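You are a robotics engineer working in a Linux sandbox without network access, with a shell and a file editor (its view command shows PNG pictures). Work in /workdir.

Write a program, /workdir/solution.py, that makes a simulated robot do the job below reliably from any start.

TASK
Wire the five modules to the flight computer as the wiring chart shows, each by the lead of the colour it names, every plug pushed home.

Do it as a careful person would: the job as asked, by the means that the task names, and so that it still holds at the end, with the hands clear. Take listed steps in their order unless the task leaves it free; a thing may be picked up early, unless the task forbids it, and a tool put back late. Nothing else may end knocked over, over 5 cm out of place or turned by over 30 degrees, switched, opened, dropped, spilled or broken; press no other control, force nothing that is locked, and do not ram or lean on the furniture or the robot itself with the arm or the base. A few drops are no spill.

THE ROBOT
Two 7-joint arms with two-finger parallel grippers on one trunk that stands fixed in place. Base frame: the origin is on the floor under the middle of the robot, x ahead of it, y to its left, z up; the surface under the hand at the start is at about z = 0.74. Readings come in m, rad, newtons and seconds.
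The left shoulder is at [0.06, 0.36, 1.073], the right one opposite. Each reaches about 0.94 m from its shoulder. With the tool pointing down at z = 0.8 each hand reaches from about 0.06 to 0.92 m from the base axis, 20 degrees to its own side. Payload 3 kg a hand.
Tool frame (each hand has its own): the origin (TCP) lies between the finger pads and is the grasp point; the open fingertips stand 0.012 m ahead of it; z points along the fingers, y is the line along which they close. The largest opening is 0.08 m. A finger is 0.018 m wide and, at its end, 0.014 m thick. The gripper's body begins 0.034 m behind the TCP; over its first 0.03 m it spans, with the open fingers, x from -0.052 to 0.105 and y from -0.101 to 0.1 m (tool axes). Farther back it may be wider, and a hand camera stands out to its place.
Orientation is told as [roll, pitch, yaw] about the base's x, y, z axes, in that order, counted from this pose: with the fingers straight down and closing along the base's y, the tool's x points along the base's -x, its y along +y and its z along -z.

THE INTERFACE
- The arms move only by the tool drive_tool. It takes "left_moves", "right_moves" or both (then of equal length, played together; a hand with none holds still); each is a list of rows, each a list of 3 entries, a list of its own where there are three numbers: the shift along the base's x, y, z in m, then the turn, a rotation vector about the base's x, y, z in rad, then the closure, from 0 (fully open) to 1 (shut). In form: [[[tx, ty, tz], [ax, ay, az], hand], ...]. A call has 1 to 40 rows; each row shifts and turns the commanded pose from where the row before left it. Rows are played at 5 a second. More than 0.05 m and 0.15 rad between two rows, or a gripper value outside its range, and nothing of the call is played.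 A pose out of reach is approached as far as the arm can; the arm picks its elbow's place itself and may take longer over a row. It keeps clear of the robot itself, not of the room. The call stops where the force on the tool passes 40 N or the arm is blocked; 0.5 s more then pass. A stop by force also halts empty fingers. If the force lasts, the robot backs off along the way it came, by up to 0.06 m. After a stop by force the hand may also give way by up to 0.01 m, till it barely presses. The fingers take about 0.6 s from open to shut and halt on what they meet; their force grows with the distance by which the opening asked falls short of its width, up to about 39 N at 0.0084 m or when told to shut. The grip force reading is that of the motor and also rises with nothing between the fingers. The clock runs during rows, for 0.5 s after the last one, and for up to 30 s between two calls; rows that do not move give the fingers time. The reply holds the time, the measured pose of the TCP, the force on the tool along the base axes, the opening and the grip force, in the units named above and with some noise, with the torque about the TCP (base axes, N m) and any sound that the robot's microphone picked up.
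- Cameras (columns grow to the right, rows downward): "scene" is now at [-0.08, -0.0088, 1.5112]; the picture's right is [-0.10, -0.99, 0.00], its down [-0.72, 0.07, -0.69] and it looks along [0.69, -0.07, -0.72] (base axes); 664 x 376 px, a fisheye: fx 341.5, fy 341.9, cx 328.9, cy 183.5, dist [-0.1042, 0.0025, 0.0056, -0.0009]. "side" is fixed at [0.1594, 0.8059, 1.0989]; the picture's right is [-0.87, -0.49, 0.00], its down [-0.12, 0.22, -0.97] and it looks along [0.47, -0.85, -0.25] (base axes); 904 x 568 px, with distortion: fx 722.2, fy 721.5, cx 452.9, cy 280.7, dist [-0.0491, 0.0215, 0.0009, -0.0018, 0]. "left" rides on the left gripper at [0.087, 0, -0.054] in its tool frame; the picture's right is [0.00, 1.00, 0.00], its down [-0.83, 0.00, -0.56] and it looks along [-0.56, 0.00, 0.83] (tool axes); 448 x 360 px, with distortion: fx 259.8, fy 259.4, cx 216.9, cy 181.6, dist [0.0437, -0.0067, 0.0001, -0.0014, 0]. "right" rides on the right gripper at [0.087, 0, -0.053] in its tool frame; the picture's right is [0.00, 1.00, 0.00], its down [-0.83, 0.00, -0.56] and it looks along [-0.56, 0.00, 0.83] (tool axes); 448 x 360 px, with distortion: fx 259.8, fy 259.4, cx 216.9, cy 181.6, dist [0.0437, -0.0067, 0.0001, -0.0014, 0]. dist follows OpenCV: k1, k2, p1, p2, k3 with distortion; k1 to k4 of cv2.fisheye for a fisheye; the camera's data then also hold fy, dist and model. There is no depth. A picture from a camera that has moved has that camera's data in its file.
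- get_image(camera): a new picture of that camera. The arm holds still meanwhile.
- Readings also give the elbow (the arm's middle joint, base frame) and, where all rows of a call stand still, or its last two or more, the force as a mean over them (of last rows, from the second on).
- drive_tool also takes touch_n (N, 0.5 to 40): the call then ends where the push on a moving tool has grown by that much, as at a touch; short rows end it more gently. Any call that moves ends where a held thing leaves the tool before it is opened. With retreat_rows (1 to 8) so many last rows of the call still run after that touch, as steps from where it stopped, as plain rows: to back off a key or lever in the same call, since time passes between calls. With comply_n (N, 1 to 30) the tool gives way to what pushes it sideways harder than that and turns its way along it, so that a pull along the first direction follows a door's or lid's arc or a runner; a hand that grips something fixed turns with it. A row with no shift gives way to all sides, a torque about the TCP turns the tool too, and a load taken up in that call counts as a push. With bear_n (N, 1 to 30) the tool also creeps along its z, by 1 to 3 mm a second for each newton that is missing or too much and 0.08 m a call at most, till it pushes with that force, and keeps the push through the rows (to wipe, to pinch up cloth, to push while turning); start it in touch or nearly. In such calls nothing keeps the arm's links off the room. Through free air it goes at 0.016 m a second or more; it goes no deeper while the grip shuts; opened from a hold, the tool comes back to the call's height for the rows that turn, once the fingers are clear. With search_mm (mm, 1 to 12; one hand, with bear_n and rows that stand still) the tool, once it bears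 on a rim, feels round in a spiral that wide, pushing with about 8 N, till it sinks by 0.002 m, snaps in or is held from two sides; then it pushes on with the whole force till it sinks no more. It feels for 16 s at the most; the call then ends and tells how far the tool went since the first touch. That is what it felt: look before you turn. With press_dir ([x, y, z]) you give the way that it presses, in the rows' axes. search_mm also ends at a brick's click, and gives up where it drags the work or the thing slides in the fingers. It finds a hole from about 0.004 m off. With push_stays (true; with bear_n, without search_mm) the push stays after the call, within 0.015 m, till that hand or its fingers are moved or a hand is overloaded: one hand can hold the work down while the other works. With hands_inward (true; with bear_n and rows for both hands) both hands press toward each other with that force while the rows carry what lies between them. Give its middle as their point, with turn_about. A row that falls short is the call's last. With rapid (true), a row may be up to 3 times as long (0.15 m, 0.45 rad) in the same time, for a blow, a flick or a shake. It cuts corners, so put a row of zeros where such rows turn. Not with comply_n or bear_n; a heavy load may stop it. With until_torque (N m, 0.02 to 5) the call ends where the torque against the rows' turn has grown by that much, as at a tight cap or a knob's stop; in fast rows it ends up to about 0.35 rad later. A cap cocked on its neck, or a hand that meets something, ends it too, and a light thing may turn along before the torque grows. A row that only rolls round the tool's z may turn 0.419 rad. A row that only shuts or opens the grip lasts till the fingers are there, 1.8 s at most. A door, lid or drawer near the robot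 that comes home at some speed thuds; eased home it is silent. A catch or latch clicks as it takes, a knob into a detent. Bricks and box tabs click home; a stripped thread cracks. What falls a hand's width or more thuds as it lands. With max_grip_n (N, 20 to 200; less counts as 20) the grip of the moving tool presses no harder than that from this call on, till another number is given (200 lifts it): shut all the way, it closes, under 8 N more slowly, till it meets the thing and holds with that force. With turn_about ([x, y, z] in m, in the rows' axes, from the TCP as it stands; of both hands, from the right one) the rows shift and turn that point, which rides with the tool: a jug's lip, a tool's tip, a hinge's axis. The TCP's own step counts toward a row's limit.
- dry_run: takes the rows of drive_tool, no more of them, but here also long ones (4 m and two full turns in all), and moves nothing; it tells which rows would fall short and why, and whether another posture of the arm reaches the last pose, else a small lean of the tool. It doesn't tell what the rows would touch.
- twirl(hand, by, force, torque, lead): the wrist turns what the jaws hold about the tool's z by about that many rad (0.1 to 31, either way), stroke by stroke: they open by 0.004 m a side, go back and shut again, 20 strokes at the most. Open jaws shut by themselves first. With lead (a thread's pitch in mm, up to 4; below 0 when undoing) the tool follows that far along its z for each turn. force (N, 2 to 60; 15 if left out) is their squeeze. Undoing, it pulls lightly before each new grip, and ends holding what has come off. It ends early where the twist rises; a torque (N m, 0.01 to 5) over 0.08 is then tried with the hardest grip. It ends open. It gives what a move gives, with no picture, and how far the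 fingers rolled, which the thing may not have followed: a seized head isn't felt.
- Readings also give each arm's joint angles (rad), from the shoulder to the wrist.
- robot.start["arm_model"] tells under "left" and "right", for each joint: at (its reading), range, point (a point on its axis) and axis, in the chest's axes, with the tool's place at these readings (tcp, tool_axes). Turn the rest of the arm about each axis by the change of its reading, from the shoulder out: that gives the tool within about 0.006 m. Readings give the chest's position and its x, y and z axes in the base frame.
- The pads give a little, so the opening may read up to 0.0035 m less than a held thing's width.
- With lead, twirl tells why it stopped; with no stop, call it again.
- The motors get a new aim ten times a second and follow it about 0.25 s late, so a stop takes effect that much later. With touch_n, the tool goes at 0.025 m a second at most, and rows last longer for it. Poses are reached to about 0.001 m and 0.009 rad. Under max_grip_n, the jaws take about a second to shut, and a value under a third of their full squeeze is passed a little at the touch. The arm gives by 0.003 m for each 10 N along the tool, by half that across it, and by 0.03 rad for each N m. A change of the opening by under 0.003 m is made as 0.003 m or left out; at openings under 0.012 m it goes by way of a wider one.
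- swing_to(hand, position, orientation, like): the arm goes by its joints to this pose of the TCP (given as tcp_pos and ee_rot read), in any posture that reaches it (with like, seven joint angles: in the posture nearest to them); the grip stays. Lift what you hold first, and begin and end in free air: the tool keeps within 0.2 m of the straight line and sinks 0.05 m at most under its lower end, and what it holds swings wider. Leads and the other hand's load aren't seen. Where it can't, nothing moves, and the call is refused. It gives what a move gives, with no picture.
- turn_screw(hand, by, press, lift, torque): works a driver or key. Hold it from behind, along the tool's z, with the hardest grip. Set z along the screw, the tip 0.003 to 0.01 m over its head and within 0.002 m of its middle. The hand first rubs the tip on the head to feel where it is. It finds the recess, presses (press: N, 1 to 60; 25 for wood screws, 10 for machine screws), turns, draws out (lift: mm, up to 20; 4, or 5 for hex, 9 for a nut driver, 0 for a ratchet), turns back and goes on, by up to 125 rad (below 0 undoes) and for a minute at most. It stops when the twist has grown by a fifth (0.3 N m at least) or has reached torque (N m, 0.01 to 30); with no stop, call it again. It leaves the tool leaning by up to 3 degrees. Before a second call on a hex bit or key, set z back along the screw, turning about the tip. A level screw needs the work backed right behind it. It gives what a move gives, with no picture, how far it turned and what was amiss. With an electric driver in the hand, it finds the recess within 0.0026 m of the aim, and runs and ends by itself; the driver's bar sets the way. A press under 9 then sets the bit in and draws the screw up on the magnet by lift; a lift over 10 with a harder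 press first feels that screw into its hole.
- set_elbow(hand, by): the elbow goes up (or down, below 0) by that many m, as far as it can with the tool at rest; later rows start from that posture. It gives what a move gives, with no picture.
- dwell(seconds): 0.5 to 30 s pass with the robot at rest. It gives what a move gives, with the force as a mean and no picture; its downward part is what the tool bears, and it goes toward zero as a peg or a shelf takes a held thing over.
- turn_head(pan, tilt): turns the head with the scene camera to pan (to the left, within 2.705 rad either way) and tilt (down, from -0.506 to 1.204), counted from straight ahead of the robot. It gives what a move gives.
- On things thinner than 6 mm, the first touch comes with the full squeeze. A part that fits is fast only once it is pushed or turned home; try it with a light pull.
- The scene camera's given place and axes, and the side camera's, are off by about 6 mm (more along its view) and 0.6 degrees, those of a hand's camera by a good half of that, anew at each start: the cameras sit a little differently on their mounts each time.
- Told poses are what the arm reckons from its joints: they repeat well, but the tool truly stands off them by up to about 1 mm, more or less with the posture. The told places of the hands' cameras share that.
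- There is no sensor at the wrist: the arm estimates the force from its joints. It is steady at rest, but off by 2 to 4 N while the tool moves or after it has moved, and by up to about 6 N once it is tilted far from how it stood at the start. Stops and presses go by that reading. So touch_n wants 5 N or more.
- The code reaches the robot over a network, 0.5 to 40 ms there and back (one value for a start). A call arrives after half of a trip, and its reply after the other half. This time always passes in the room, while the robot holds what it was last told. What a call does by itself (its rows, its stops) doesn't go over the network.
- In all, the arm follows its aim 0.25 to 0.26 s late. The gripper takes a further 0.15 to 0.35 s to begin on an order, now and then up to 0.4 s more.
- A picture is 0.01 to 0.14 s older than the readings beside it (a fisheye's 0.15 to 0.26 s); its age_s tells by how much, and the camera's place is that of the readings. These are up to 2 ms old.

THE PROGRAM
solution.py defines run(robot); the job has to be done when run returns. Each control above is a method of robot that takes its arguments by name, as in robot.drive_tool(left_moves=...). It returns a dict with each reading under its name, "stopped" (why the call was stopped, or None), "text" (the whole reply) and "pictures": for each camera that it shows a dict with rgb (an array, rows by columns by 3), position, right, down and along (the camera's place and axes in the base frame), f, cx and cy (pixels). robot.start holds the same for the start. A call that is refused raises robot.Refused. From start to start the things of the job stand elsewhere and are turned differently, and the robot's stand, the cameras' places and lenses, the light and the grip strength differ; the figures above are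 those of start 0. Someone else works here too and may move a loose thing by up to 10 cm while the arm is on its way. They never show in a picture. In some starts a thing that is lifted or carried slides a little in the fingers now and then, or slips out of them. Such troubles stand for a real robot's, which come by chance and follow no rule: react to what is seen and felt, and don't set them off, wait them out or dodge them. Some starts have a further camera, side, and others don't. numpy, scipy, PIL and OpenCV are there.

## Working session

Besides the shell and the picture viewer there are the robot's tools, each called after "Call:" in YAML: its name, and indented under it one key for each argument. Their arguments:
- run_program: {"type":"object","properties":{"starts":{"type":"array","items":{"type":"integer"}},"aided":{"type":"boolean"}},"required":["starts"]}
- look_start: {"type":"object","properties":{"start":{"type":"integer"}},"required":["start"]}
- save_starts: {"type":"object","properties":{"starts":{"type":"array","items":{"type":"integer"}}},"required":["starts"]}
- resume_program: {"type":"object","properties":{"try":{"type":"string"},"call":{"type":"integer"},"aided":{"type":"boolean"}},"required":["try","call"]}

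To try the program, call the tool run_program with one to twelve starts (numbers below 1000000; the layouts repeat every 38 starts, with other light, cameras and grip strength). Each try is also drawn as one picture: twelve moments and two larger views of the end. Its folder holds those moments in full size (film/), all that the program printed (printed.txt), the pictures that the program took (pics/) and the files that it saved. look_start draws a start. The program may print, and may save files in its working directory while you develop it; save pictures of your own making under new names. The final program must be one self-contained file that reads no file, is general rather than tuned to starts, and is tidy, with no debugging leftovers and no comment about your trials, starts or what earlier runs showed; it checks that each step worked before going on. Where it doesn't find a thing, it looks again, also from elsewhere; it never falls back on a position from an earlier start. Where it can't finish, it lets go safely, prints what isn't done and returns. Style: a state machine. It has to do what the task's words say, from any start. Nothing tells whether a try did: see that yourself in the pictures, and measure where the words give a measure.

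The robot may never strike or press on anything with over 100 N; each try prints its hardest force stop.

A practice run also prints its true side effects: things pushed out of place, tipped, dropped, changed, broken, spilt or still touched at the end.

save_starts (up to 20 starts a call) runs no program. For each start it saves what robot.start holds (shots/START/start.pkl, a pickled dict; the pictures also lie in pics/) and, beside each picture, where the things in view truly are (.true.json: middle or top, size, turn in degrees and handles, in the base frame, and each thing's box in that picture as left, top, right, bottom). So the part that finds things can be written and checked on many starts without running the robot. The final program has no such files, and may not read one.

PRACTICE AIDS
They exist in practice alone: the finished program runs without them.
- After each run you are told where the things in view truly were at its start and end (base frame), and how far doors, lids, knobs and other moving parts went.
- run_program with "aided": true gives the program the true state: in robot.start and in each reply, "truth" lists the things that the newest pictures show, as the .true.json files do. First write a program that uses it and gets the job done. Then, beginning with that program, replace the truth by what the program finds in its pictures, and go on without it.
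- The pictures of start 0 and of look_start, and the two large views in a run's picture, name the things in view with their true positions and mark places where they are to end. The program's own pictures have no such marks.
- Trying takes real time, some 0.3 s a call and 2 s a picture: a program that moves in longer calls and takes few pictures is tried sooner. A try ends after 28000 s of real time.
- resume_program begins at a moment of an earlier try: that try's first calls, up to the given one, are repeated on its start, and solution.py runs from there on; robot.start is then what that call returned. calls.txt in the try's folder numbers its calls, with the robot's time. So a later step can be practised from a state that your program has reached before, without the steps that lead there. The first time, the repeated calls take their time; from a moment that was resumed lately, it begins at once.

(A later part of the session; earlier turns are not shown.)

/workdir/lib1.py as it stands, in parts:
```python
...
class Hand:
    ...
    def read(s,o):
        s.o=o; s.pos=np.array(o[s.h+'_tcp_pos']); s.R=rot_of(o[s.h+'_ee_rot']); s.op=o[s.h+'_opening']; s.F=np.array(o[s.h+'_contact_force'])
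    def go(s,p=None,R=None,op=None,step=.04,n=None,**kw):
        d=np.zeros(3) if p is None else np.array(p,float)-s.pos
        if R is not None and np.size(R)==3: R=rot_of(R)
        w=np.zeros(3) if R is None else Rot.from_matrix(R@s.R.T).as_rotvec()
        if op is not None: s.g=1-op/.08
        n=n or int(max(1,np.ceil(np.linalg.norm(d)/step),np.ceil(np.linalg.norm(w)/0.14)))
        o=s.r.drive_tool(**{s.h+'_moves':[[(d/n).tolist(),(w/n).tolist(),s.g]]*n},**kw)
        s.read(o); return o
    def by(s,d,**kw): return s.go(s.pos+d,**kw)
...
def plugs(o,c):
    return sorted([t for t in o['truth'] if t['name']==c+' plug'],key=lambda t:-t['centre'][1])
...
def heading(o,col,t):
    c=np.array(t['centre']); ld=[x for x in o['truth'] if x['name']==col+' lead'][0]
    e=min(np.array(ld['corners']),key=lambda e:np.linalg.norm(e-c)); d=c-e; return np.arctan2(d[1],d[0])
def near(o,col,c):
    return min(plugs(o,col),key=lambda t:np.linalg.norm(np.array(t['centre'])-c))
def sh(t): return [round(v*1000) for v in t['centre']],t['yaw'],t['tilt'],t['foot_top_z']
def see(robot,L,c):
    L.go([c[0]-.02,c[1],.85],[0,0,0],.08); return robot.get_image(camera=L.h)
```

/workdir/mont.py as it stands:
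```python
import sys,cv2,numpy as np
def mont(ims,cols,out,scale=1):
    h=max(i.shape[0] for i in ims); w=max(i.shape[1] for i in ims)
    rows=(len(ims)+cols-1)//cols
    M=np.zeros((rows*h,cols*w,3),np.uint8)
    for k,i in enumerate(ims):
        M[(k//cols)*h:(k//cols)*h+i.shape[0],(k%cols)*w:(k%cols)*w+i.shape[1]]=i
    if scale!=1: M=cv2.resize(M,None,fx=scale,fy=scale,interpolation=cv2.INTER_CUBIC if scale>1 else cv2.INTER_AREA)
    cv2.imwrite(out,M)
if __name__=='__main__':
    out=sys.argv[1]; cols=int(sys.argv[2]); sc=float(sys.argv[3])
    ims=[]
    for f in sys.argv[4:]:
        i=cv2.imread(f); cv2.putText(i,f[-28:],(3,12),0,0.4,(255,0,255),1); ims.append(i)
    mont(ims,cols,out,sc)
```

View /workdir/v/a.png

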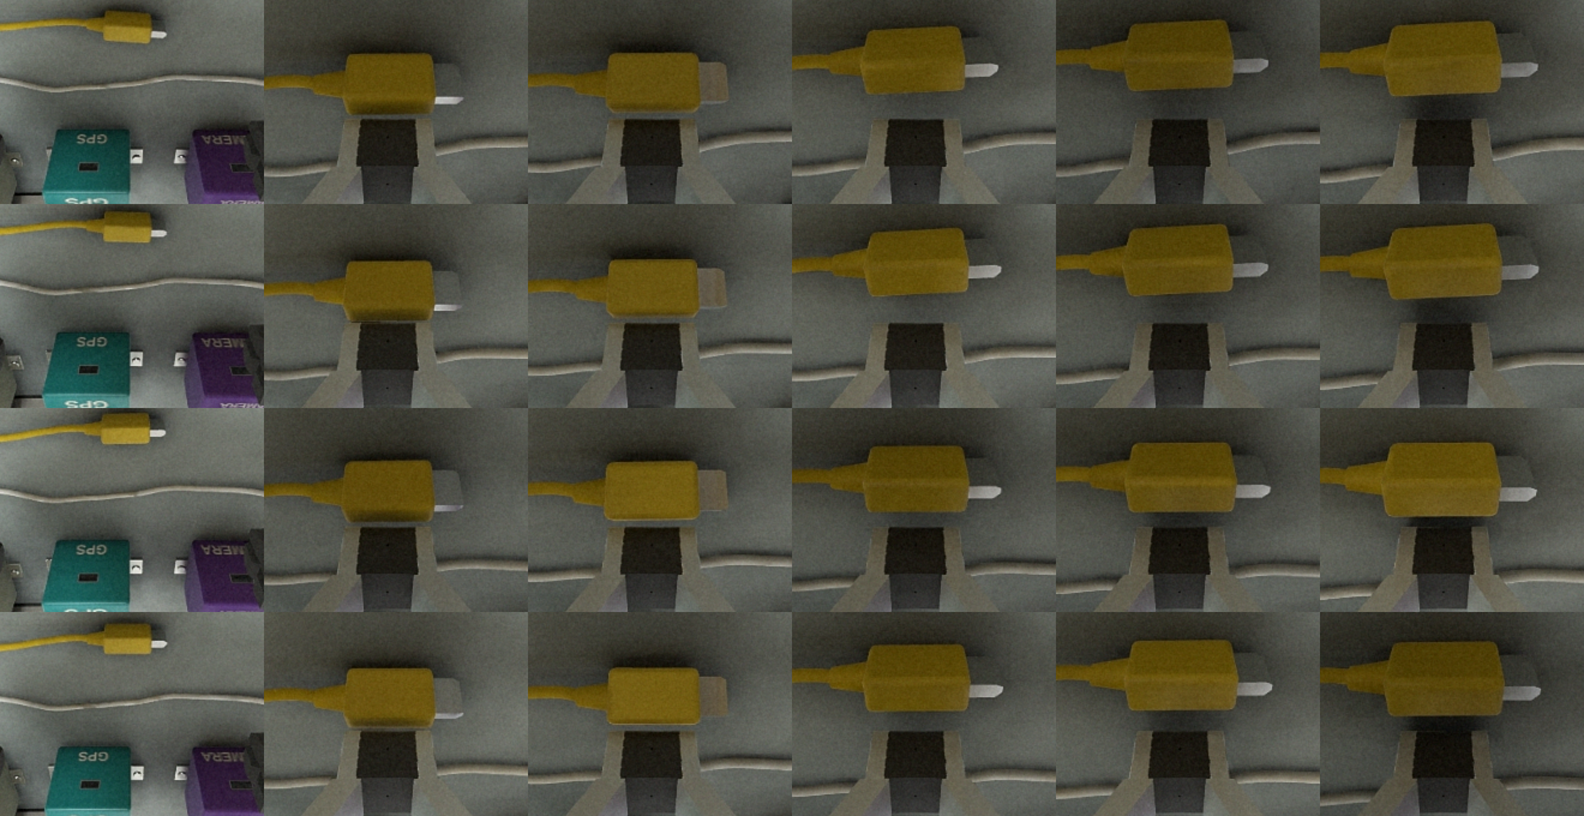

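```bash
cd /workdir; cp lib1.py solution.py; cat >> solution.py <<'E'
def run(robot):
    H={'left':Hand(robot,'left'),'right':Hand(robot,'right')}
    first=robot.start
    for side,k,col in(('left',0,'yellow'),('right',1,'yellow'),('left',0,'blue')):
      L=H[side]; c=np.array(plugs(first,col)[k]['centre'])
      if col=='blue':
          p=c+[.017,0,0];L.go([p[0],p[1],.81],[0,-.3,0],0); L.go([p[0],p[1],.7597],step=.004,touch_n=5); L.by([-.06,0,0],step=.008); L.by([.01,0,.04]); c=c-[.06,0,0]
      for h0,rise,nrow,sg in((.012,1.0,12,-1),(.010,1.4,12,1),(.008,1.4,12,-1),(.012,1.0,3,1),(.010,1.4,3,-1),(.012,1.,2,1)):
            o=see(robot,L,c); t=near(o,col,c); c=np.array(t['centre']); a=heading(o,col,t); print(col,sh(t),round(np.degrees(a)),'->',h0,rise,nrow,sg)
            yaw=(a+np.pi)%np.pi-np.pi/2; n=sg*np.array([np.cos(yaw),np.sin(yaw),0]); top=t['foot_top_z'][1]
            w=(29 if col=='yellow' else 31)/1000-(top-.74)
            p=c-n*(w/2+.009+.002); L.go([p[0],p[1],.80],[0,0,yaw],0); L.go([p[0],p[1],.7523+h0],step=.01); L.go([p[0],p[1],.7523+h0]); L.by(n*.002)
            r=np.hypot(w,h0); th=np.linspace(0,np.radians(80),nrow+1)-np.arctan2(w,h0); P=n*r*np.sin(th)[:,None]+np.array([0,0,r*rise])*np.cos(np.minimum(th,0))[:,None]
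            L.read(robot.drive_tool(**{side+'_moves':[[d.tolist(),[0,0,0],1] for d in np.diff(P,axis=0)]}))
            L.by([0,0,.04])
      o=see(robot,L,c); print(col,sh(near(o,col,c)))
      L.go([.45,.4*(1-2*k),1.0],[0,0,0])
E
```

```text
(no output)
```

Call:
run_program:
  starts: [13]
  aided: true

```text
start 13: the program ran to its end; ended at 175 s after 157 calls; force stops 0; side effects: none; picture: runs/017_start13/film.png
truly, at the start (base frame, m): white lead middle [0.576, 0.119, 0.743]; white plug middle [0.583, 0.36, 0.746], turned -1.0 degrees; white plug middle [0.553, -0.12, 0.746], turned 169.0 degrees; green lead middle [0.396, -0.089, 0.743]; green plug middle [0.405, 0.151, 0.746], turned -2.0 degrees; green plug middle [0.387, -0.33, 0.746], turned 178.0 degrees; yellow lead middle [0.516, -0.038, 0.747]; yellow plug middle [0.53, 0.202, 0.748], turned -74.0 degrees; yellow plug middle [0.473, -0.274, 0.748], turned 34.0 degrees; blue lead middle [0.575, -0.198, 0.743]; blue plug middle [0.585, 0.044, 0.747], turned -1.0 degrees; blue plug middle [0.565, -0.44, 0.747], turned 178.0 degrees; red lead middle [0.468, -0.149, 0.743]; red plug middle [0.418, 0.086, 0.746], turned 12.0 degrees; red plug middle [0.518, -0.384, 0.746], turned -170.0 degrees; wiring chart middle [0.799, -0.067, 0.885], turned -89.0 degrees
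truly, at the end (base frame, m): white lead middle [0.543, 0.119, 0.743]; white plug middle [0.583, 0.355, 0.746], turned -7.0 degrees; white plug middle [0.543, -0.117, 0.746], turned -168.0 degrees; green lead middle [0.396, -0.089, 0.743]; green plug middle [0.405, 0.151, 0.746], turned -2.0 degrees; green plug middle [0.387, -0.33, 0.746], turned 178.0 degrees; yellow lead middle [0.51, -0.037, 0.743]; yellow plug middle [0.526, 0.202, 0.746], turned -7.0 degrees; yellow plug middle [0.475, -0.273, 0.746], turned 163.0 degrees; blue lead middle [0.565, -0.197, 0.743]; blue plug middle [0.537, 0.044, 0.747], turned 11.0 degrees; blue plug middle [0.565, -0.439, 0.747], turned 177.0 degrees; red lead middle [0.468, -0.149, 0.743]; red plug middle [0.418, 0.086, 0.746], turned 12.0 degrees; red plug middle [0.518, -0.384, 0.746], turned -170.0 degrees
yellow ([530, 202, 748], -74.0, 90, [0.74, 0.757]) 85 -> 0.012 1.0 12 -1
yellow ([516, 202, 748], -72.0, 90, [0.74, 0.757]) 90 -> 0.01 1.4 12 1
yellow ([531, 201, 746], 1.0, 90, [0.74, 0.752]) 93 -> 0.008 1.4 12 -1
yellow ([529, 201, 746], 3.0, 90, [0.74, 0.752]) 93 -> 0.012 1.0 3 1
yellow ([529, 201, 746], 3.0, 90, [0.74, 0.752]) 93 -> 0.01 1.4 3 -1
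yellow ([526, 201, 746], 3.0, 90, [0.74, 0.752]) 95 -> 0.012 1.0 2 1
yellow ([528, 201, 746], 4.0, 90, [0.74, 0.752])
yellow ([480, -275, 746], 164.0, 90, [0.74, 0.752]) -106 -> 0.012 1.0 12 -1
yellow ([479, -275, 746], 163.0, 90, [0.74, 0.752]) -106 -> 0.01 1.4 12 1
yellow ([479, -275, 746], 164.0, 90, [0.74, 0.752]) -106 -> 0.008 1.4 12 -1
yellow ([477, -274, 746], 163.0, 90, [0.74, 0.752]) -106 -> 0.012 1.0 3 1
yellow ([477, -274, 746], 163.0, 90, [0.74, 0.752]) -106 -> 0.01 1.4 3 -1
yellow ([475, -273, 746], 163.0, 89, [0.74, 0.752]) -106 -> 0.012 1.0 2 1
yellow ([475, -273, 746], 163.0, 89, [0.74, 0.752])
blue ([526, 43, 747], 10.0, 90, [0.74, 0.755]) 100 -> 0.012 1.0 12 -1
blue ([528, 42, 747], 13.0, 90, [0.74, 0.755]) 103 -> 0.01 1.4 12 1
blue ([532, 43, 747], 12.0, 90, [0.74, 0.755]) 102 -> 0.008 1.4 12 -1
blue ([528, 42, 747], 13.0, 90, [0.74, 0.755]) 105 -> 0.012 1.0 3 1
blue ([532, 43, 747], 13.0, 90, [0.74, 0.755]) 102 -> 0.01 1.4 3 -1
blue ([529, 42, 747], 13.0, 90, [0.74, 0.755]) 102 -> 0.012 1.0 2 1
blue ([537, 44, 747], 11.0, 90, [0.74, 0.755])
```

```bash
cd /workdir; cat runs/017_start13/printed.txt; python3 - <<'E'
import glob,cv2
from mont import mont
mont([cv2.imread(f)[130:240,130:330] for f in sorted(glob.glob('runs/017_start13/pics/*.png')) if '/000_' not in f][:24],7,'v/a.png',1.2)
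E
```

```text
yellow ([530, 202, 748], -74.0, 90, [0.74, 0.757]) 85 -> 0.012 1.0 12 -1
yellow ([516, 202, 748], -72.0, 90, [0.74, 0.757]) 90 -> 0.01 1.4 12 1
yellow ([531, 201, 746], 1.0, 90, [0.74, 0.752]) 93 -> 0.008 1.4 12 -1
yellow ([529, 201, 746], 3.0, 90, [0.74, 0.752]) 93 -> 0.012 1.0 3 1
yellow ([529, 201, 746], 3.0, 90, [0.74, 0.752]) 93 -> 0.01 1.4 3 -1
yellow ([526, 201, 746], 3.0, 90, [0.74, 0.752]) 95 -> 0.012 1.0 2 1
yellow ([528, 201, 746], 4.0, 90, [0.74, 0.752])
yellow ([480, -275, 746], 164.0, 90, [0.74, 0.752]) -106 -> 0.012 1.0 12 -1
yellow ([479, -275, 746], 163.0, 90, [0.74, 0.752]) -106 -> 0.01 1.4 12 1
yellow ([479, -275, 746], 164.0, 90, [0.74, 0.752]) -106 -> 0.008 1.4 12 -1
yellow ([477, -274, 746], 163.0, 90, [0.74, 0.752]) -106 -> 0.012 1.0 3 1
yellow ([477, -274, 746], 163.0, 90, [0.74, 0.752]) -106 -> 0.01 1.4 3 -1
yellow ([475, -273, 746], 163.0, 89, [0.74, 0.752]) -106 -> 0.012 1.0 2 1
yellow ([475, -273, 746], 163.0, 89, [0.74, 0.752])
blue ([526, 43, 747], 10.0, 90, [0.74, 0.755]) 100 -> 0.012 1.0 12 -1
blue ([528, 42, 747], 13.0, 90, [0.74, 0.755]) 103 -> 0.01 1.4 12 1
blue ([532, 43, 747], 12.0, 90, [0.74, 0.755]) 102 -> 0.008 1.4 12 -1
blue ([528, 42, 747], 13.0, 90, [0.74, 0.755]) 105 -> 0.012 1.0 3 1
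blue ([532, 43, 747], 13.0, 90, [0.74, 0.755]) 102 -> 0.01 1.4 3 -1
blue ([529, 42, 747], 13.0, 90, [0.74, 0.755]) 102 -> 0.012 1.0 2 1
blue ([537, 44, 747], 11.0, 90, [0.74, 0.755])
```

View /workdir/v/a.png

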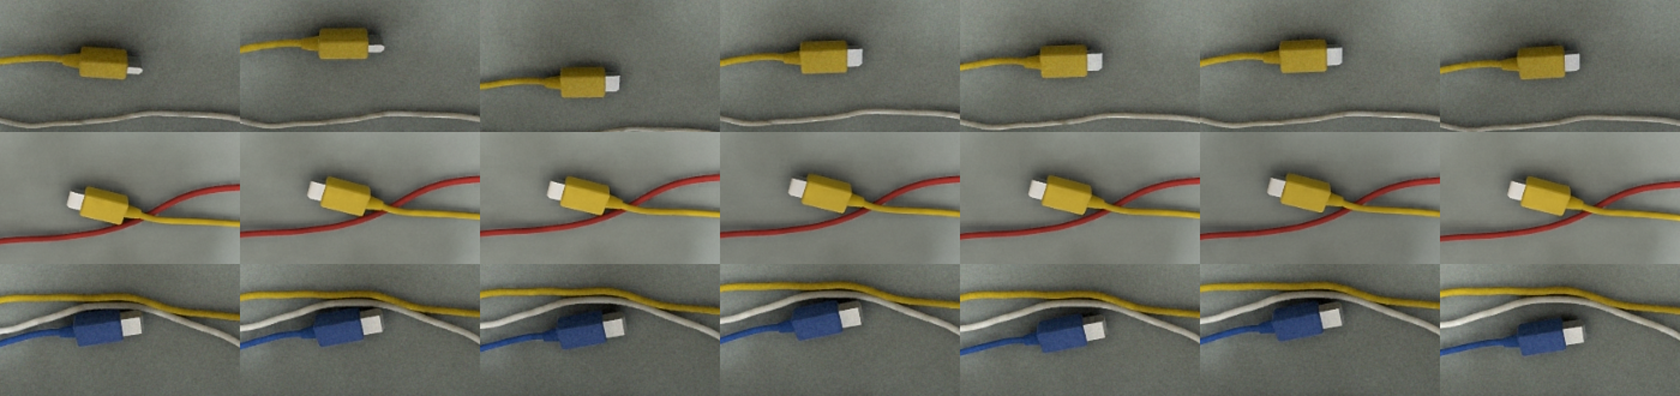

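```bash
cd /workdir
df -h /workdir | tail -1; du -sh runs; ls runs/017_start13 runs/017_start13/pics | head -24; head -5 runs/017_start13/calls.txt; cat runs/017_start13/pics/002_left.json; which pyflakes flake8 pylint black 2>/dev/null; python3 -c "import sklearn" ; python3 -c "import matplotlib"; python3 -c "import numba"
```

```text
/dev/vda        252G  1.8G   80G   3% /
234M	runs
runs/017_start13:
calls.txt
film
film.png
pics
printed.txt
solution.py

runs/017_start13/pics:
000_left.json
000_left.png
000_right.json
000_right.png
000_scene.json
000_scene.png
000_side.json
000_side.png
002_left.json
002_left.png
012_left.json
012_left.png
021_left.json
021_left.png
031_left.json
1 1.8 s drive_tool
2 1.8 s get_image
3 3.3 s drive_tool
4 4.6 s drive_tool
5 5.4 s drive_tool
{"position": [0.4231, 0.2013, 0.9031], "right": [-0.0012, 1.0, -0.0005], "down": [0.8267, 0.0013, 0.5627], "along": [0.5627, 0.0003, -0.8267], "f": 259.8, "cx": 216.9, "cy": 181.6, "fy": 259.4, "dist": [0.0437, -0.0067, 0.0001, -0.0014, 0], "model": "radial", "age_s": 0.04}Traceback (most recent call last):
  File "<string>", line 1, in <module>
    import sklearn
ModuleNotFoundError: No module named 'sklearn'
Traceback (most recent call last):
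  File "<string>", line 1, in <module>
    import matplotlib
ModuleNotFoundError: No module named 'matplotlib'
Traceback (most recent call last):
  File "<string>", line 1, in <module>
    import numba
ModuleNotFoundError: No module named 'numba'
```

```bash
mkdir -p /workdir/src; cd /workdir; cat > src/a_base.py <<'E'
"""Wires five modules to the flight computer as the wiring chart shows.

The robot finds the sockets, reads the chart and the labels, and then works through a state
machine: look, choose a plug, free it if need be, pick it up, push it home, check.
All lengths are in metres, in the base frame; orientations are (roll, pitch, yaw).
"""
import itertools
from dataclasses import dataclass, field

import cv2
import numpy as np
from scipy.optimize import least_squares, linear_sum_assignment
from scipy.spatial.transform import Rotation

# ---------------------------------------------------------------- the work and the hand

TABLE = 0.74
SOCKET_HEIGHT = TABLE + 0.034
UNIT_TOP = TABLE + 0.052
PORT_PITCH = 0.044
PORT_COUNT = 5
SOCKET_SHAPES = ((0.013, 0.0055), (0.015, 0.0058), (0.0125, 0.009), (0.006, 0.006))

TOOL_AT_REST = np.diag([-1.0, 1.0, -1.0])
FULL_OPENING = 0.08
FINGER_REACH = 0.0123


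class Trouble(Exception):
    """A step did not work."""


def vec(*numbers):
    return np.array(numbers, float)


def wrap(angle):
    return (angle + np.pi) % (2 * np.pi) - np.pi


def turn(angles):
    """Rotation matrix of (roll, pitch, yaw)."""
    return Rotation.from_euler("xyz", angles).as_matrix()


def grid(corner, across, down, columns, rows):
    """Points of a plane, as an array of rows by columns by 3."""
    return (np.asarray(corner) + np.arange(columns)[None, :, None] * np.asarray(across)
            + np.arange(rows)[:, None, None] * np.asarray(down))


# ---------------------------------------------------------------- cameras and arms

class Picture:
    """A hand camera's picture; `mount` corrects its told place (shift and turn, camera axes)."""

    def __init__(self, data, mount):
        self.rgb = data["rgb"]
        self.told_place = np.array(data["position"], float)
        left, _, right = np.linalg.svd([data["right"], data["down"], data["along"]])
        self.told_axes = left @ right
        self.focus = vec(data["f"], data["fy"])
        self.middle = vec(data["cx"], data["cy"])
        self.distortion = np.array(data["dist"], float)
        self.correct(mount)

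    def correct(self, mount):
        self.place = self.told_place + mount[:3] @ self.told_axes
        self.axes = Rotation.from_rotvec(mount[3:]).as_matrix().T @ self.told_axes

    def project(self, points):
        local = (points - self.place) @ self.axes.T
        depth = np.maximum(local[..., 2], 1e-3)
        x, y = local[..., 0] / depth, local[..., 1] / depth
        k1, k2, p1, p2, k3 = self.distortion
        r2 = np.minimum(x * x + y * y, 3.0)
        gain = 1 + r2 * (k1 + r2 * (k2 + r2 * k3))
        u = x * gain + 2 * p1 * x * y + p2 * (r2 + 2 * x * x)
        v = y * gain + p1 * (r2 + 2 * y * y) + 2 * p2 * x * y
        return np.stack([u, v], -1) * self.focus + self.middle

    def sample(self, points, layer=None):
        """The picture, or a layer made from it, as it falls on a grid of points."""
        pixels = self.project(points).astype(np.float32)
        layer = self.rgb if layer is None else layer
        return cv2.remap(layer, pixels[..., 0], pixels[..., 1], cv2.INTER_LINEAR)

    def log_grey(self, points):
        pixels = self.project(points).astype(np.float32)
        grey = self.rgb.astype(np.float32).mean(2)
        grey = cv2.remap(grey, pixels[..., 0], pixels[..., 1], cv2.INTER_CUBIC,
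                         borderMode=cv2.BORDER_REPLICATE)
        return np.log(np.maximum(grey, 0) + 12)

    def shows(self, points, margin=8):
        """Whether points lie in the picture, clear of its rim and of the open fingers."""
        pixels = self.project(points)
        u, v = pixels[..., 0], pixels[..., 1]
        height, width = self.rgb.shape[:2]
        lowest = np.where(abs(u - self.middle[0]) < 0.2 * width - margin, height, 0.7 * height)
        return (u > margin) & (u < width - margin) & (v > margin) & (v < lowest - margin)


class Hand:
    """One arm. Moves start from the measured pose, so errors do not add up."""

    def __init__(self, robot, side):
        self.robot, self.side = robot, side
        self.sign = 1 if side == "left" else -1
        self.mount = np.zeros(6)
        self.closure = 0.0
        self.heard = []
        self.read(robot.start)

    def read(self, reply):
        self.position = np.array(reply[self.side + "_tcp_pos"], float)
        self.angles = np.array(reply[self.side + "_ee_rot"], float)
        self.force = np.array(reply[self.side + "_contact_force"], float)
        self.opening = reply[self.side + "_opening"]
        self.heard += [line for line in reply["text"].splitlines() if line.startswith("heard")]

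    def rows(self, poses, step):
        """Rows that lead through poses (position, angles); None keeps the one before."""
        rows, position, angles = [], self.position, self.angles
        for goal, goal_angles in poses:
            goal = position if goal is None else np.asarray(goal, float)
            goal_angles = angles if goal_angles is None else np.asarray(goal_angles, float)
            count = int(max(1, np.ceil(np.linalg.norm(goal - position) / step),
                            np.ceil(np.linalg.norm(goal_angles - angles) / 0.13)))
            turns = Rotation.from_euler("xyz", np.linspace(angles, goal_angles, count + 1))
            for spin in (turns[1:] * turns[:-1].inv()).as_rotvec():
                rows.append([((goal - position) / count).tolist(), spin.tolist(), self.closure])
            position, angles = goal, goal_angles
        return rows

    def play(self, rows, **options):
        """Plays rows; tells whether they ran to their end."""
        for first in range(0, len(rows), 40):
            moves = {self.side + "_moves": rows[first:first + 40]}
            reply = self.robot.drive_tool(**moves, **options)
            self.read(reply)
            if reply["stopped"]:
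                return False
        return True

    def follow(self, poses, opening=None, step=0.045, **options):
        if opening is not None:
            self.closure = 1 - opening / FULL_OPENING
        return self.play(self.rows(poses, step), **options)

    def move(self, position=None, angles=None, **options):
        return self.follow([(position, angles)], **options)

    def shift(self, x, y, z, **options):
        return self.move(self.position + vec(x, y, z), **options)

    def look(self):
        data = self.robot.get_image(camera=self.side)["pictures"][self.side]
        return Picture(data, self.mount)
E
cat > src/b_survey.py <<'E'


# ---------------------------------------------------------------- finding the sockets

def find_port_row(picture):
    """Rough place of the computer's middle port: five dark spots in a row, at the ports' pitch."""
    step, columns, rows = 0.001, 800, 41
    pitch = round(PORT_PITCH / step)
    best = (0.0, None)
    for x in np.arange(picture.place[0] + 0.15, picture.place[0] + 0.52, 0.004):
        points = grid((x, picture.place[1] + 0.4, SOCKET_HEIGHT + 0.02),
                      (0, -step, 0), (0, 0, -step), columns, rows)
        grey = cv2.blur(picture.log_grey(points), (5, 3))
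        around = np.min([np.roll(grey, shift, (0, 1))
                         for shift in ((0, 13), (0, -13), (0, 22), (0, -22), (9, 0), (-9, 0))], 0)
        dark = np.clip(around - grey, 0, 0.5) * picture.shows(points)
        dark = cv2.dilate(dark.astype(np.float32), np.ones((3, 3)))[10:-10]
        spots = np.array([np.roll(dark, pitch * k, 1) for k in range(-2, 3)])
        score = np.prod(spots, 0) ** 0.2
        row, column = np.unravel_index(score.argmax(), score.shape)
        if score[row, column] > best[0]:
            best = (score[row, column], points[row + 10, column])
    return best[1] if best[0] > 0.1 else None, best[0]


def find_sockets(picture, middle, reach, rise):
    """(score, place) of dark openings on the upright plane through `middle`, the best first."""
    step, rim = 0.0003, 32
    columns, rows = 2 * (round(reach / step) + rim) + 1, 2 * (round(rise / step) + rim) + 1
    across, down = vec(0, -step, 0), vec(0, 0, -step)
    points = grid(middle - across * (columns // 2) - down * (rows // 2), across, down, columns, rows)
    slope_down, slope_across = np.gradient(cv2.GaussianBlur(picture.log_grey(points), (0, 0), 1.2))
    scores = []
    for width, height in SOCKET_SHAPES:
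        a, b = round(width / 2 / step), round(height / 2 / step)
        upright = cv2.blur(slope_across, (1, int(1.4 * b) | 1))
        level = cv2.blur(slope_down, (int(1.4 * a) | 1, 1))
        sides = [np.roll(upright, -a, 1), -np.roll(upright, a, 1),
                 np.roll(level, -b, 0), -np.roll(level, b, 0)]
        scores.append(np.prod(np.maximum(sides, 0), 0) ** 0.25)
    score = np.max(scores, 0)
    inner = np.zeros_like(score)
    inner[rim:-rim, rim:-rim] = score[rim:-rim, rim:-rim]
    peaks = (score == cv2.dilate(inner, np.ones((61, 61)))) & (inner > 0.012)
    found = []
    for row, column in zip(*np.nonzero(peaks)):
        near = score[row - 5:row + 6, column - 5:column + 6]
        weight = np.maximum(near - 0.7 * score[row, column], 0)
        place = np.tensordot(weight, points[row - 5:row + 6, column - 5:column + 6], 2) / weight.sum()
        if picture.shows(place, 14):
            found.append((score[row, column], place))
    return sorted(found, key=lambda item: -item[0])
E
cat > dev.py <<'E'
import json,glob,cv2,numpy as np,sys,types,pickle,time
from mont import mont
def module(parts='abcde'):
    src=''.join(open(f).read() for f in sorted(glob.glob('/workdir/src/*.py')) if f.split('/')[-1][0] in parts)
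    m=types.ModuleType('sol'); sys.modules['sol']=m; open('/tmp/sol_dev.py','w').write(src); exec(compile(src,'/tmp/sol_dev.py','exec'),m.__dict__); return m
S=module()
def load(f,q=None):
    f=f.replace('.png',''); d=json.load(open(f+'.json')); d['rgb']=cv2.imread(f+'.png')[...,::-1].copy()
    return S.Picture(d,np.zeros(6) if q is None else np.array(q))
E
cat > t4.py <<'E'
from dev import *
for s in (0,2,9,19):
    d=pickle.load(open(f'runs/009_start{s}/survey.pkl','rb'))
    for i in (1,2,18):
        t=time.time(); p=S.Picture(d[i]['pic'],np.zeros(6)); r=S.find_port_row(p); print(s,i,r,round(time.time()-t,2))
    p=S.Picture(d[7]['pic'],np.zeros(6))
    t=time.time();print([(round(float(a),3),np.round(b,4)) for a,b in S.find_sockets(p,r[0],.11,.012)],time.time()-t) if r[0] is not None else 0
E
python3 t4.py
```

```text
0 1 (array([0.7354, 0.0324, 0.772 ]), np.float32(0.5)) 0.45
0 2 (array([0.7229, 0.0324, 0.78  ]), np.float32(0.5)) 0.44
0 18 (array([0.7108, 0.0351, 0.784 ]), np.float32(0.5)) 0.44
[(0.087, array([0.7108, 0.0703, 0.7914])), (0.059, array([ 0.7108, -0.0057,  0.7913])), (0.058, array([ 0.7108, -0.0437,  0.7914])), (0.056, array([0.7108, 0.0324, 0.7915])), (0.054, array([0.7108, 0.1082, 0.7915])), (0.032, array([0.7108, 0.0188, 0.7723])), (0.028, array([ 0.7108, -0.0089,  0.7722])), (0.025, array([0.7108, 0.0057, 0.7719])), (0.025, array([0.7108, 0.0573, 0.7717])), (0.021, array([0.7108, 0.0723, 0.7728]))] 0.02638983726501465
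2 1 (array([0.671, 0.088, 0.784]), np.float32(0.5)) 0.44
2 2 (array([0.6657, 0.0819, 0.783 ]), np.float32(0.5)) 0.44
2 18 (array([0.6746, 0.0831, 0.784 ]), np.float32(0.5)) 0.44
[(0.189, array([0.6746, 0.0427, 0.7828])), (0.168, array([0.6746, 0.085 , 0.7827])), (0.134, array([6.746e-01, 5.000e-04, 7.830e-01]))] 0.018323898315429688
9 1 (array([0.6229, 0.0366, 0.78  ]), np.float32(0.5)) 0.44
9 2 (array([0.6254, 0.0343, 0.779 ]), np.float32(0.5)) 0.44
9 18 (array([0.6261, 0.0327, 0.782 ]), np.float32(0.5)) 0.43
[(0.134, array([0.6261, 0.0762, 0.7758])), (0.127, array([ 0.6261, -0.0088,  0.7759])), (0.12, array([0.6261, 0.0336, 0.7759])), (0.118, array([0.6261, 0.1187, 0.7757]))] 0.01448202133178711
19 1 (None, np.float32(0.061387803)) 0.44
19 2 (array([ 0.7661, -0.0656,  0.779 ]), np.float32(0.5)) 0.44
19 18 (array([ 0.7619, -0.0659,  0.782 ]), np.float32(0.5)) 0.43
[(0.194, array([ 0.7619, -0.0327,  0.7859])), (0.11, array([ 0.7619, -0.0745,  0.7863])), (0.11, array([ 0.7619, -0.1499,  0.7865])), (0.071, array([ 0.7619, -0.1107,  0.7863])), (0.065, array([0.7619, 0.0061, 0.7857])), (0.03, array([0.7619, 0.0414, 0.784 ])), (0.017, array([ 0.7619, -0.0661,  0.7698])), (0.016, array([ 0.7619, -0.1031,  0.7702])), (0.016, array([ 0.7619, -0.0275,  0.7705])), (0.013, array([ 0.7619, -0.0416,  0.7701]))] 0.01723623275756836
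```

```bash
cd /workdir; python3 - <<'E'
s=open('src/b_survey.py').read()
s=s.replace("dark = np.clip(around - grey, 0, 0.5) * picture.shows(points)","dark = np.maximum(around - grey, 0) * picture.shows(points)")
s=s.replace("    return best[1] if best[0] > 0.1 else None, best[0]\n","""    if best[0] < 0.1:
        raise Trouble("the computer's ports are not in view")
    spots = [find_sockets(picture, place, 0.008, 0.006) for place in port_places(best[1], 0.0)]
    if not all(spots):
        raise Trouble("the computer's ports are not clear to see")
    spots = np.array([found[0][1] for found in spots])
    seen_pitch = -np.polyfit(np.arange(PORT_COUNT), spots[:, 1], 1)[0]
    return picture.place + (spots.mean(0) - picture.place) * PORT_PITCH / seen_pitch
""")
s=s.replace("def find_port_row(picture):",'''def port_places(middle, yaw):
    """The computer's ports, from left to right."""
    offsets = (PORT_COUNT // 2 - np.arange(PORT_COUNT)) * PORT_PITCH
    return middle + offsets[:, None] * vec(-np.sin(yaw), np.cos(yaw), 0)


def find_port_row(picture):''')
s+='''

def calibrate(hand, pictures, middle):
    """Fits the camera's mount and the row of ports to views from many sides; gives (middle, yaw)."""
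    state = np.r_[hand.mount, middle, 0.0]
    for window in (0.012, 0.004):
        sightings = []
        for picture in pictures:
            picture.correct(state[:6])
            for index, place in enumerate(port_places(state[6:9], state[9])):
                found = find_sockets(picture, place, window, window)
                if found and found[0][0] > 0.025:
                    sightings.append((picture, index, picture.project(found[0][1])))
        if len(sightings) < 2 * len(pictures):
            raise Trouble("too few ports seen to calibrate the camera")

        def misfit(state):
            ports = port_places(state[6:9], state[9])
            for picture in pictures:
                picture.correct(state[:6])
            errors = [picture.project(ports[index]) - pixel for picture, index, pixel in sightings]
            return np.r_[np.ravel(errors) / 0.3, state[:6] / 0.008, (state[8] - SOCKET_HEIGHT) / 0.001]

        fit = least_squares(misfit, state, x_scale=0.001, loss="soft_l1")
        state = fit.x
    if np.median(abs(misfit(state))) > 2:
        raise Trouble("the views of the ports disagree")
    hand.mount = state[:6]
    hand.quality = (len(sightings), np.median(abs(fit.fun)) * 0.3)
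    return state[6:9], state[9]
'''
open('src/b_survey.py','w').write(s)
E
cat > t4.py <<'E'
from dev import *
Q=pickle.load(open('ba.pkl','rb'))
for s in (0,2,9,19):
    d=pickle.load(open(f'runs/009_start{s}/survey.pkl','rb'))
    for i in (2,18):
        t=time.time(); p=S.Picture(d[i]['pic'],np.zeros(6)); r=S.find_port_row(p); print(s,i,r.round(4),round(time.time()-t,2))
    for h in('left','right'):
        H=types.SimpleNamespace(mount=np.zeros(6)); t=time.time()
        pics=[S.Picture(x['pic'],H.mount) for x in d if x['hand']==h and x['tag']=='turn']+[S.Picture(x['pic'],H.mount) for x in d if x['hand']==h and x['tag']=='near' and abs(x['pos'][1]-r[1])<.1]
        m,y=S.calibrate(H,pics,r); print('  ',h,len(pics),m.round(4),round(y,4),(H.mount*1e3).round(1),(Q[s,h]*1e3).round(1),H.quality,round(time.time()-t,2))
E
python3 t4.py
```

```text
0 2 [0.7366 0.032  0.7723] 0.55
0 18 [0.7291 0.038  0.7732] 0.53
   left 7 [0.7347 0.0352 0.7738] -0.0004 [ 2.  -1.  -2.  -5.8  3.3 -1.1] [ 2.3 -1.1 -2.  -6.6  1.9 -1.4] (33, np.float64(0.109997188856255)) 0.42
   right 7 [0.735  0.036  0.7733] 0.0005 [ 0.4  2.3  2.9 -3.1 -7.1 -0.1] [-0.1  2.2  2.9 -3.6 -4.8 -0.2] (34, np.float64(0.07507851697744174)) 0.4
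2 2 [0.6795 0.0848 0.7739] 0.56
2 18 [0.6849 0.0853 0.7749] 0.53
   left 7 [0.6849 0.0857 0.7733] -0.0021 [ 0.7 -1.   5.1 -2.6 -3.8  6.3] [ 0.1 -1.   5.3 -2.8 -0.8  5.8] (25, np.float64(0.052757325399568344)) 0.36
   right 6 [0.6843 0.0851 0.7732] 0.0013 [-1.7 -1.   1.9 -0.1  4.4 -3.1] [-1.7 -0.7  1.9  1.2  4.1 -2.3] (22, np.float64(0.05742470178614667)) 0.32
9 2 [0.6349 0.0339 0.7705] 0.54
9 18 [0.6363 0.0342 0.7726] 0.54
   left 7 [0.6349 0.0358 0.7732] -0.0014 [ 1.7  2.2  0.2 -4.7 -1.6  2.3] [ 1.3  2.2  0.  -5.4  0.7  1. ] (31, np.float64(0.08324042188485027)) 0.37
   right 7 [0.6344 0.0343 0.7738] -0.0041 [ 1.3 -0.5 -2.1 -2.3 -5.  -3.5] [ 1.1 -1.1 -2.1 -4.  -3.4 -6.4] (24, np.float64(0.060051707108669916)) 0.35
19 2 [ 0.7839 -0.0699  0.7694] 0.54
19 18 [ 0.7792 -0.0683  0.772 ] 0.53
   left 7 [ 0.7843 -0.0645  0.7734] -0.0037 [ 2.2  2.5 -1.2 -5.3  5.4  4.8] [ 1.8  2.6 -1.1 -4.4  7.7  3.3] (32, np.float64(0.06639123585642892)) 0.37
   right 6 [ 0.7838 -0.0647  0.7738] -0.001 [ 1.4  3.9  2.4 -0.4  2.4 -1.9] [ 1.2  4.3  2.5  1.2  3.9 -3. ] (28, np.float64(0.06399203645912621)) 0.32
```

```bash
cd /workdir; sed -i 's/SOCKET_HEIGHT = TABLE + 0.034/SOCKET_HEIGHT = TABLE + 0.0335/' src/a_base.py; cat > collect_tail.py <<'E'


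import pickle
class Spy:
    def __init__(s,robot): s.r=robot; s.start=robot.start; s.Refused=robot.Refused; s.log=[]; s.tag=''; s.truth=None
    def __getattr__(s,n): return getattr(s.r,n)
    def get_image(s,camera):
        o=s.r.get_image(camera=camera); s.truth=o.get('truth'); s.log.append(dict(tag=s.tag,side=camera,pic=o['pictures'][camera],truth=s.truth)); return o
def run(robot):
    robot=Spy(robot); info={}
    L,R=Hand(robot,'left'),Hand(robot,'right')
    park=lambda h: h.move((0.38,h.sign*0.45,1.0),(0,0,0))
    def view(h,tag,p,a):
        robot.tag=tag
        if not h.move(p,a) or np.linalg.norm(h.position-p)>.004: print('short',tag,np.round(p,3),h.position)
        return h.look()
    try:
        park(R)
        m=find_port_row(view(L,'coarse',(.5,0,.9),(0,-.45,0))); print('coarse',m.round(4))
        for h in(L,R):
            pics=[view(h,'cal',m+vec(dx,dy*h.sign,dz),a) for dx,dy,dz,a in((-.09,0,.09,(0,-.35,.6)),(-.09,0,.09,(.4,-.35,0)),(-.09,0,.09,(0,-.35,-.6)),(-.09,0,.09,(-.4,-.35,0)),(-.075,-.04,.056,(0,-.35,0)),(-.075,.04,.056,(0,-.35,0)),(-.05,0,.126,(0,-.1,0)))]
            m,yaw=calibrate(h,pics,m); print(h.side,m.round(4),round(yaw,4),(h.mount*1e3).round(1),h.quality); info[h.side]=dict(middle=m,yaw=yaw,mount=h.mount)
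            view(h,'chart',m+vec(-.1,-.03,.255),(0,-.68,0))
            for dy in(.22,.35,.48): view(h,'scan',m+vec(-.085,dy*h.sign,.07),(0,-.35,0))
            for dy in((.3,.19) if h is L else(-.39,-.29,-.19)): view(h,'label',m+vec(-.05,dy,.126),(0,-.1,0))
            for dy in((-.03,.3) if h is L else(-.03,-.36)): view(h,'over',m+vec(-.15,dy,.23),(0,.25,0))
            P=sorted([t for t in robot.truth if t['name'].endswith('plug') and (t['centre'][1]-m[1])*h.sign>0],key=lambda t:(t['name'][0]!='w',t['name'][0]!='b',-t['centre'][0]))
            for t in P[:3]:
                c=t['centre']
                for yaw in(-1.3,0,1.3): view(h,'close '+t['name'],(c[0],c[1],.865),(0,0,yaw))
            park(h)
    finally:
        pickle.dump((info,robot.log),open('data.pkl','wb'))
E
cat src/a_base.py src/b_survey.py collect_tail.py > solution.py
```

```text
(no output)
```

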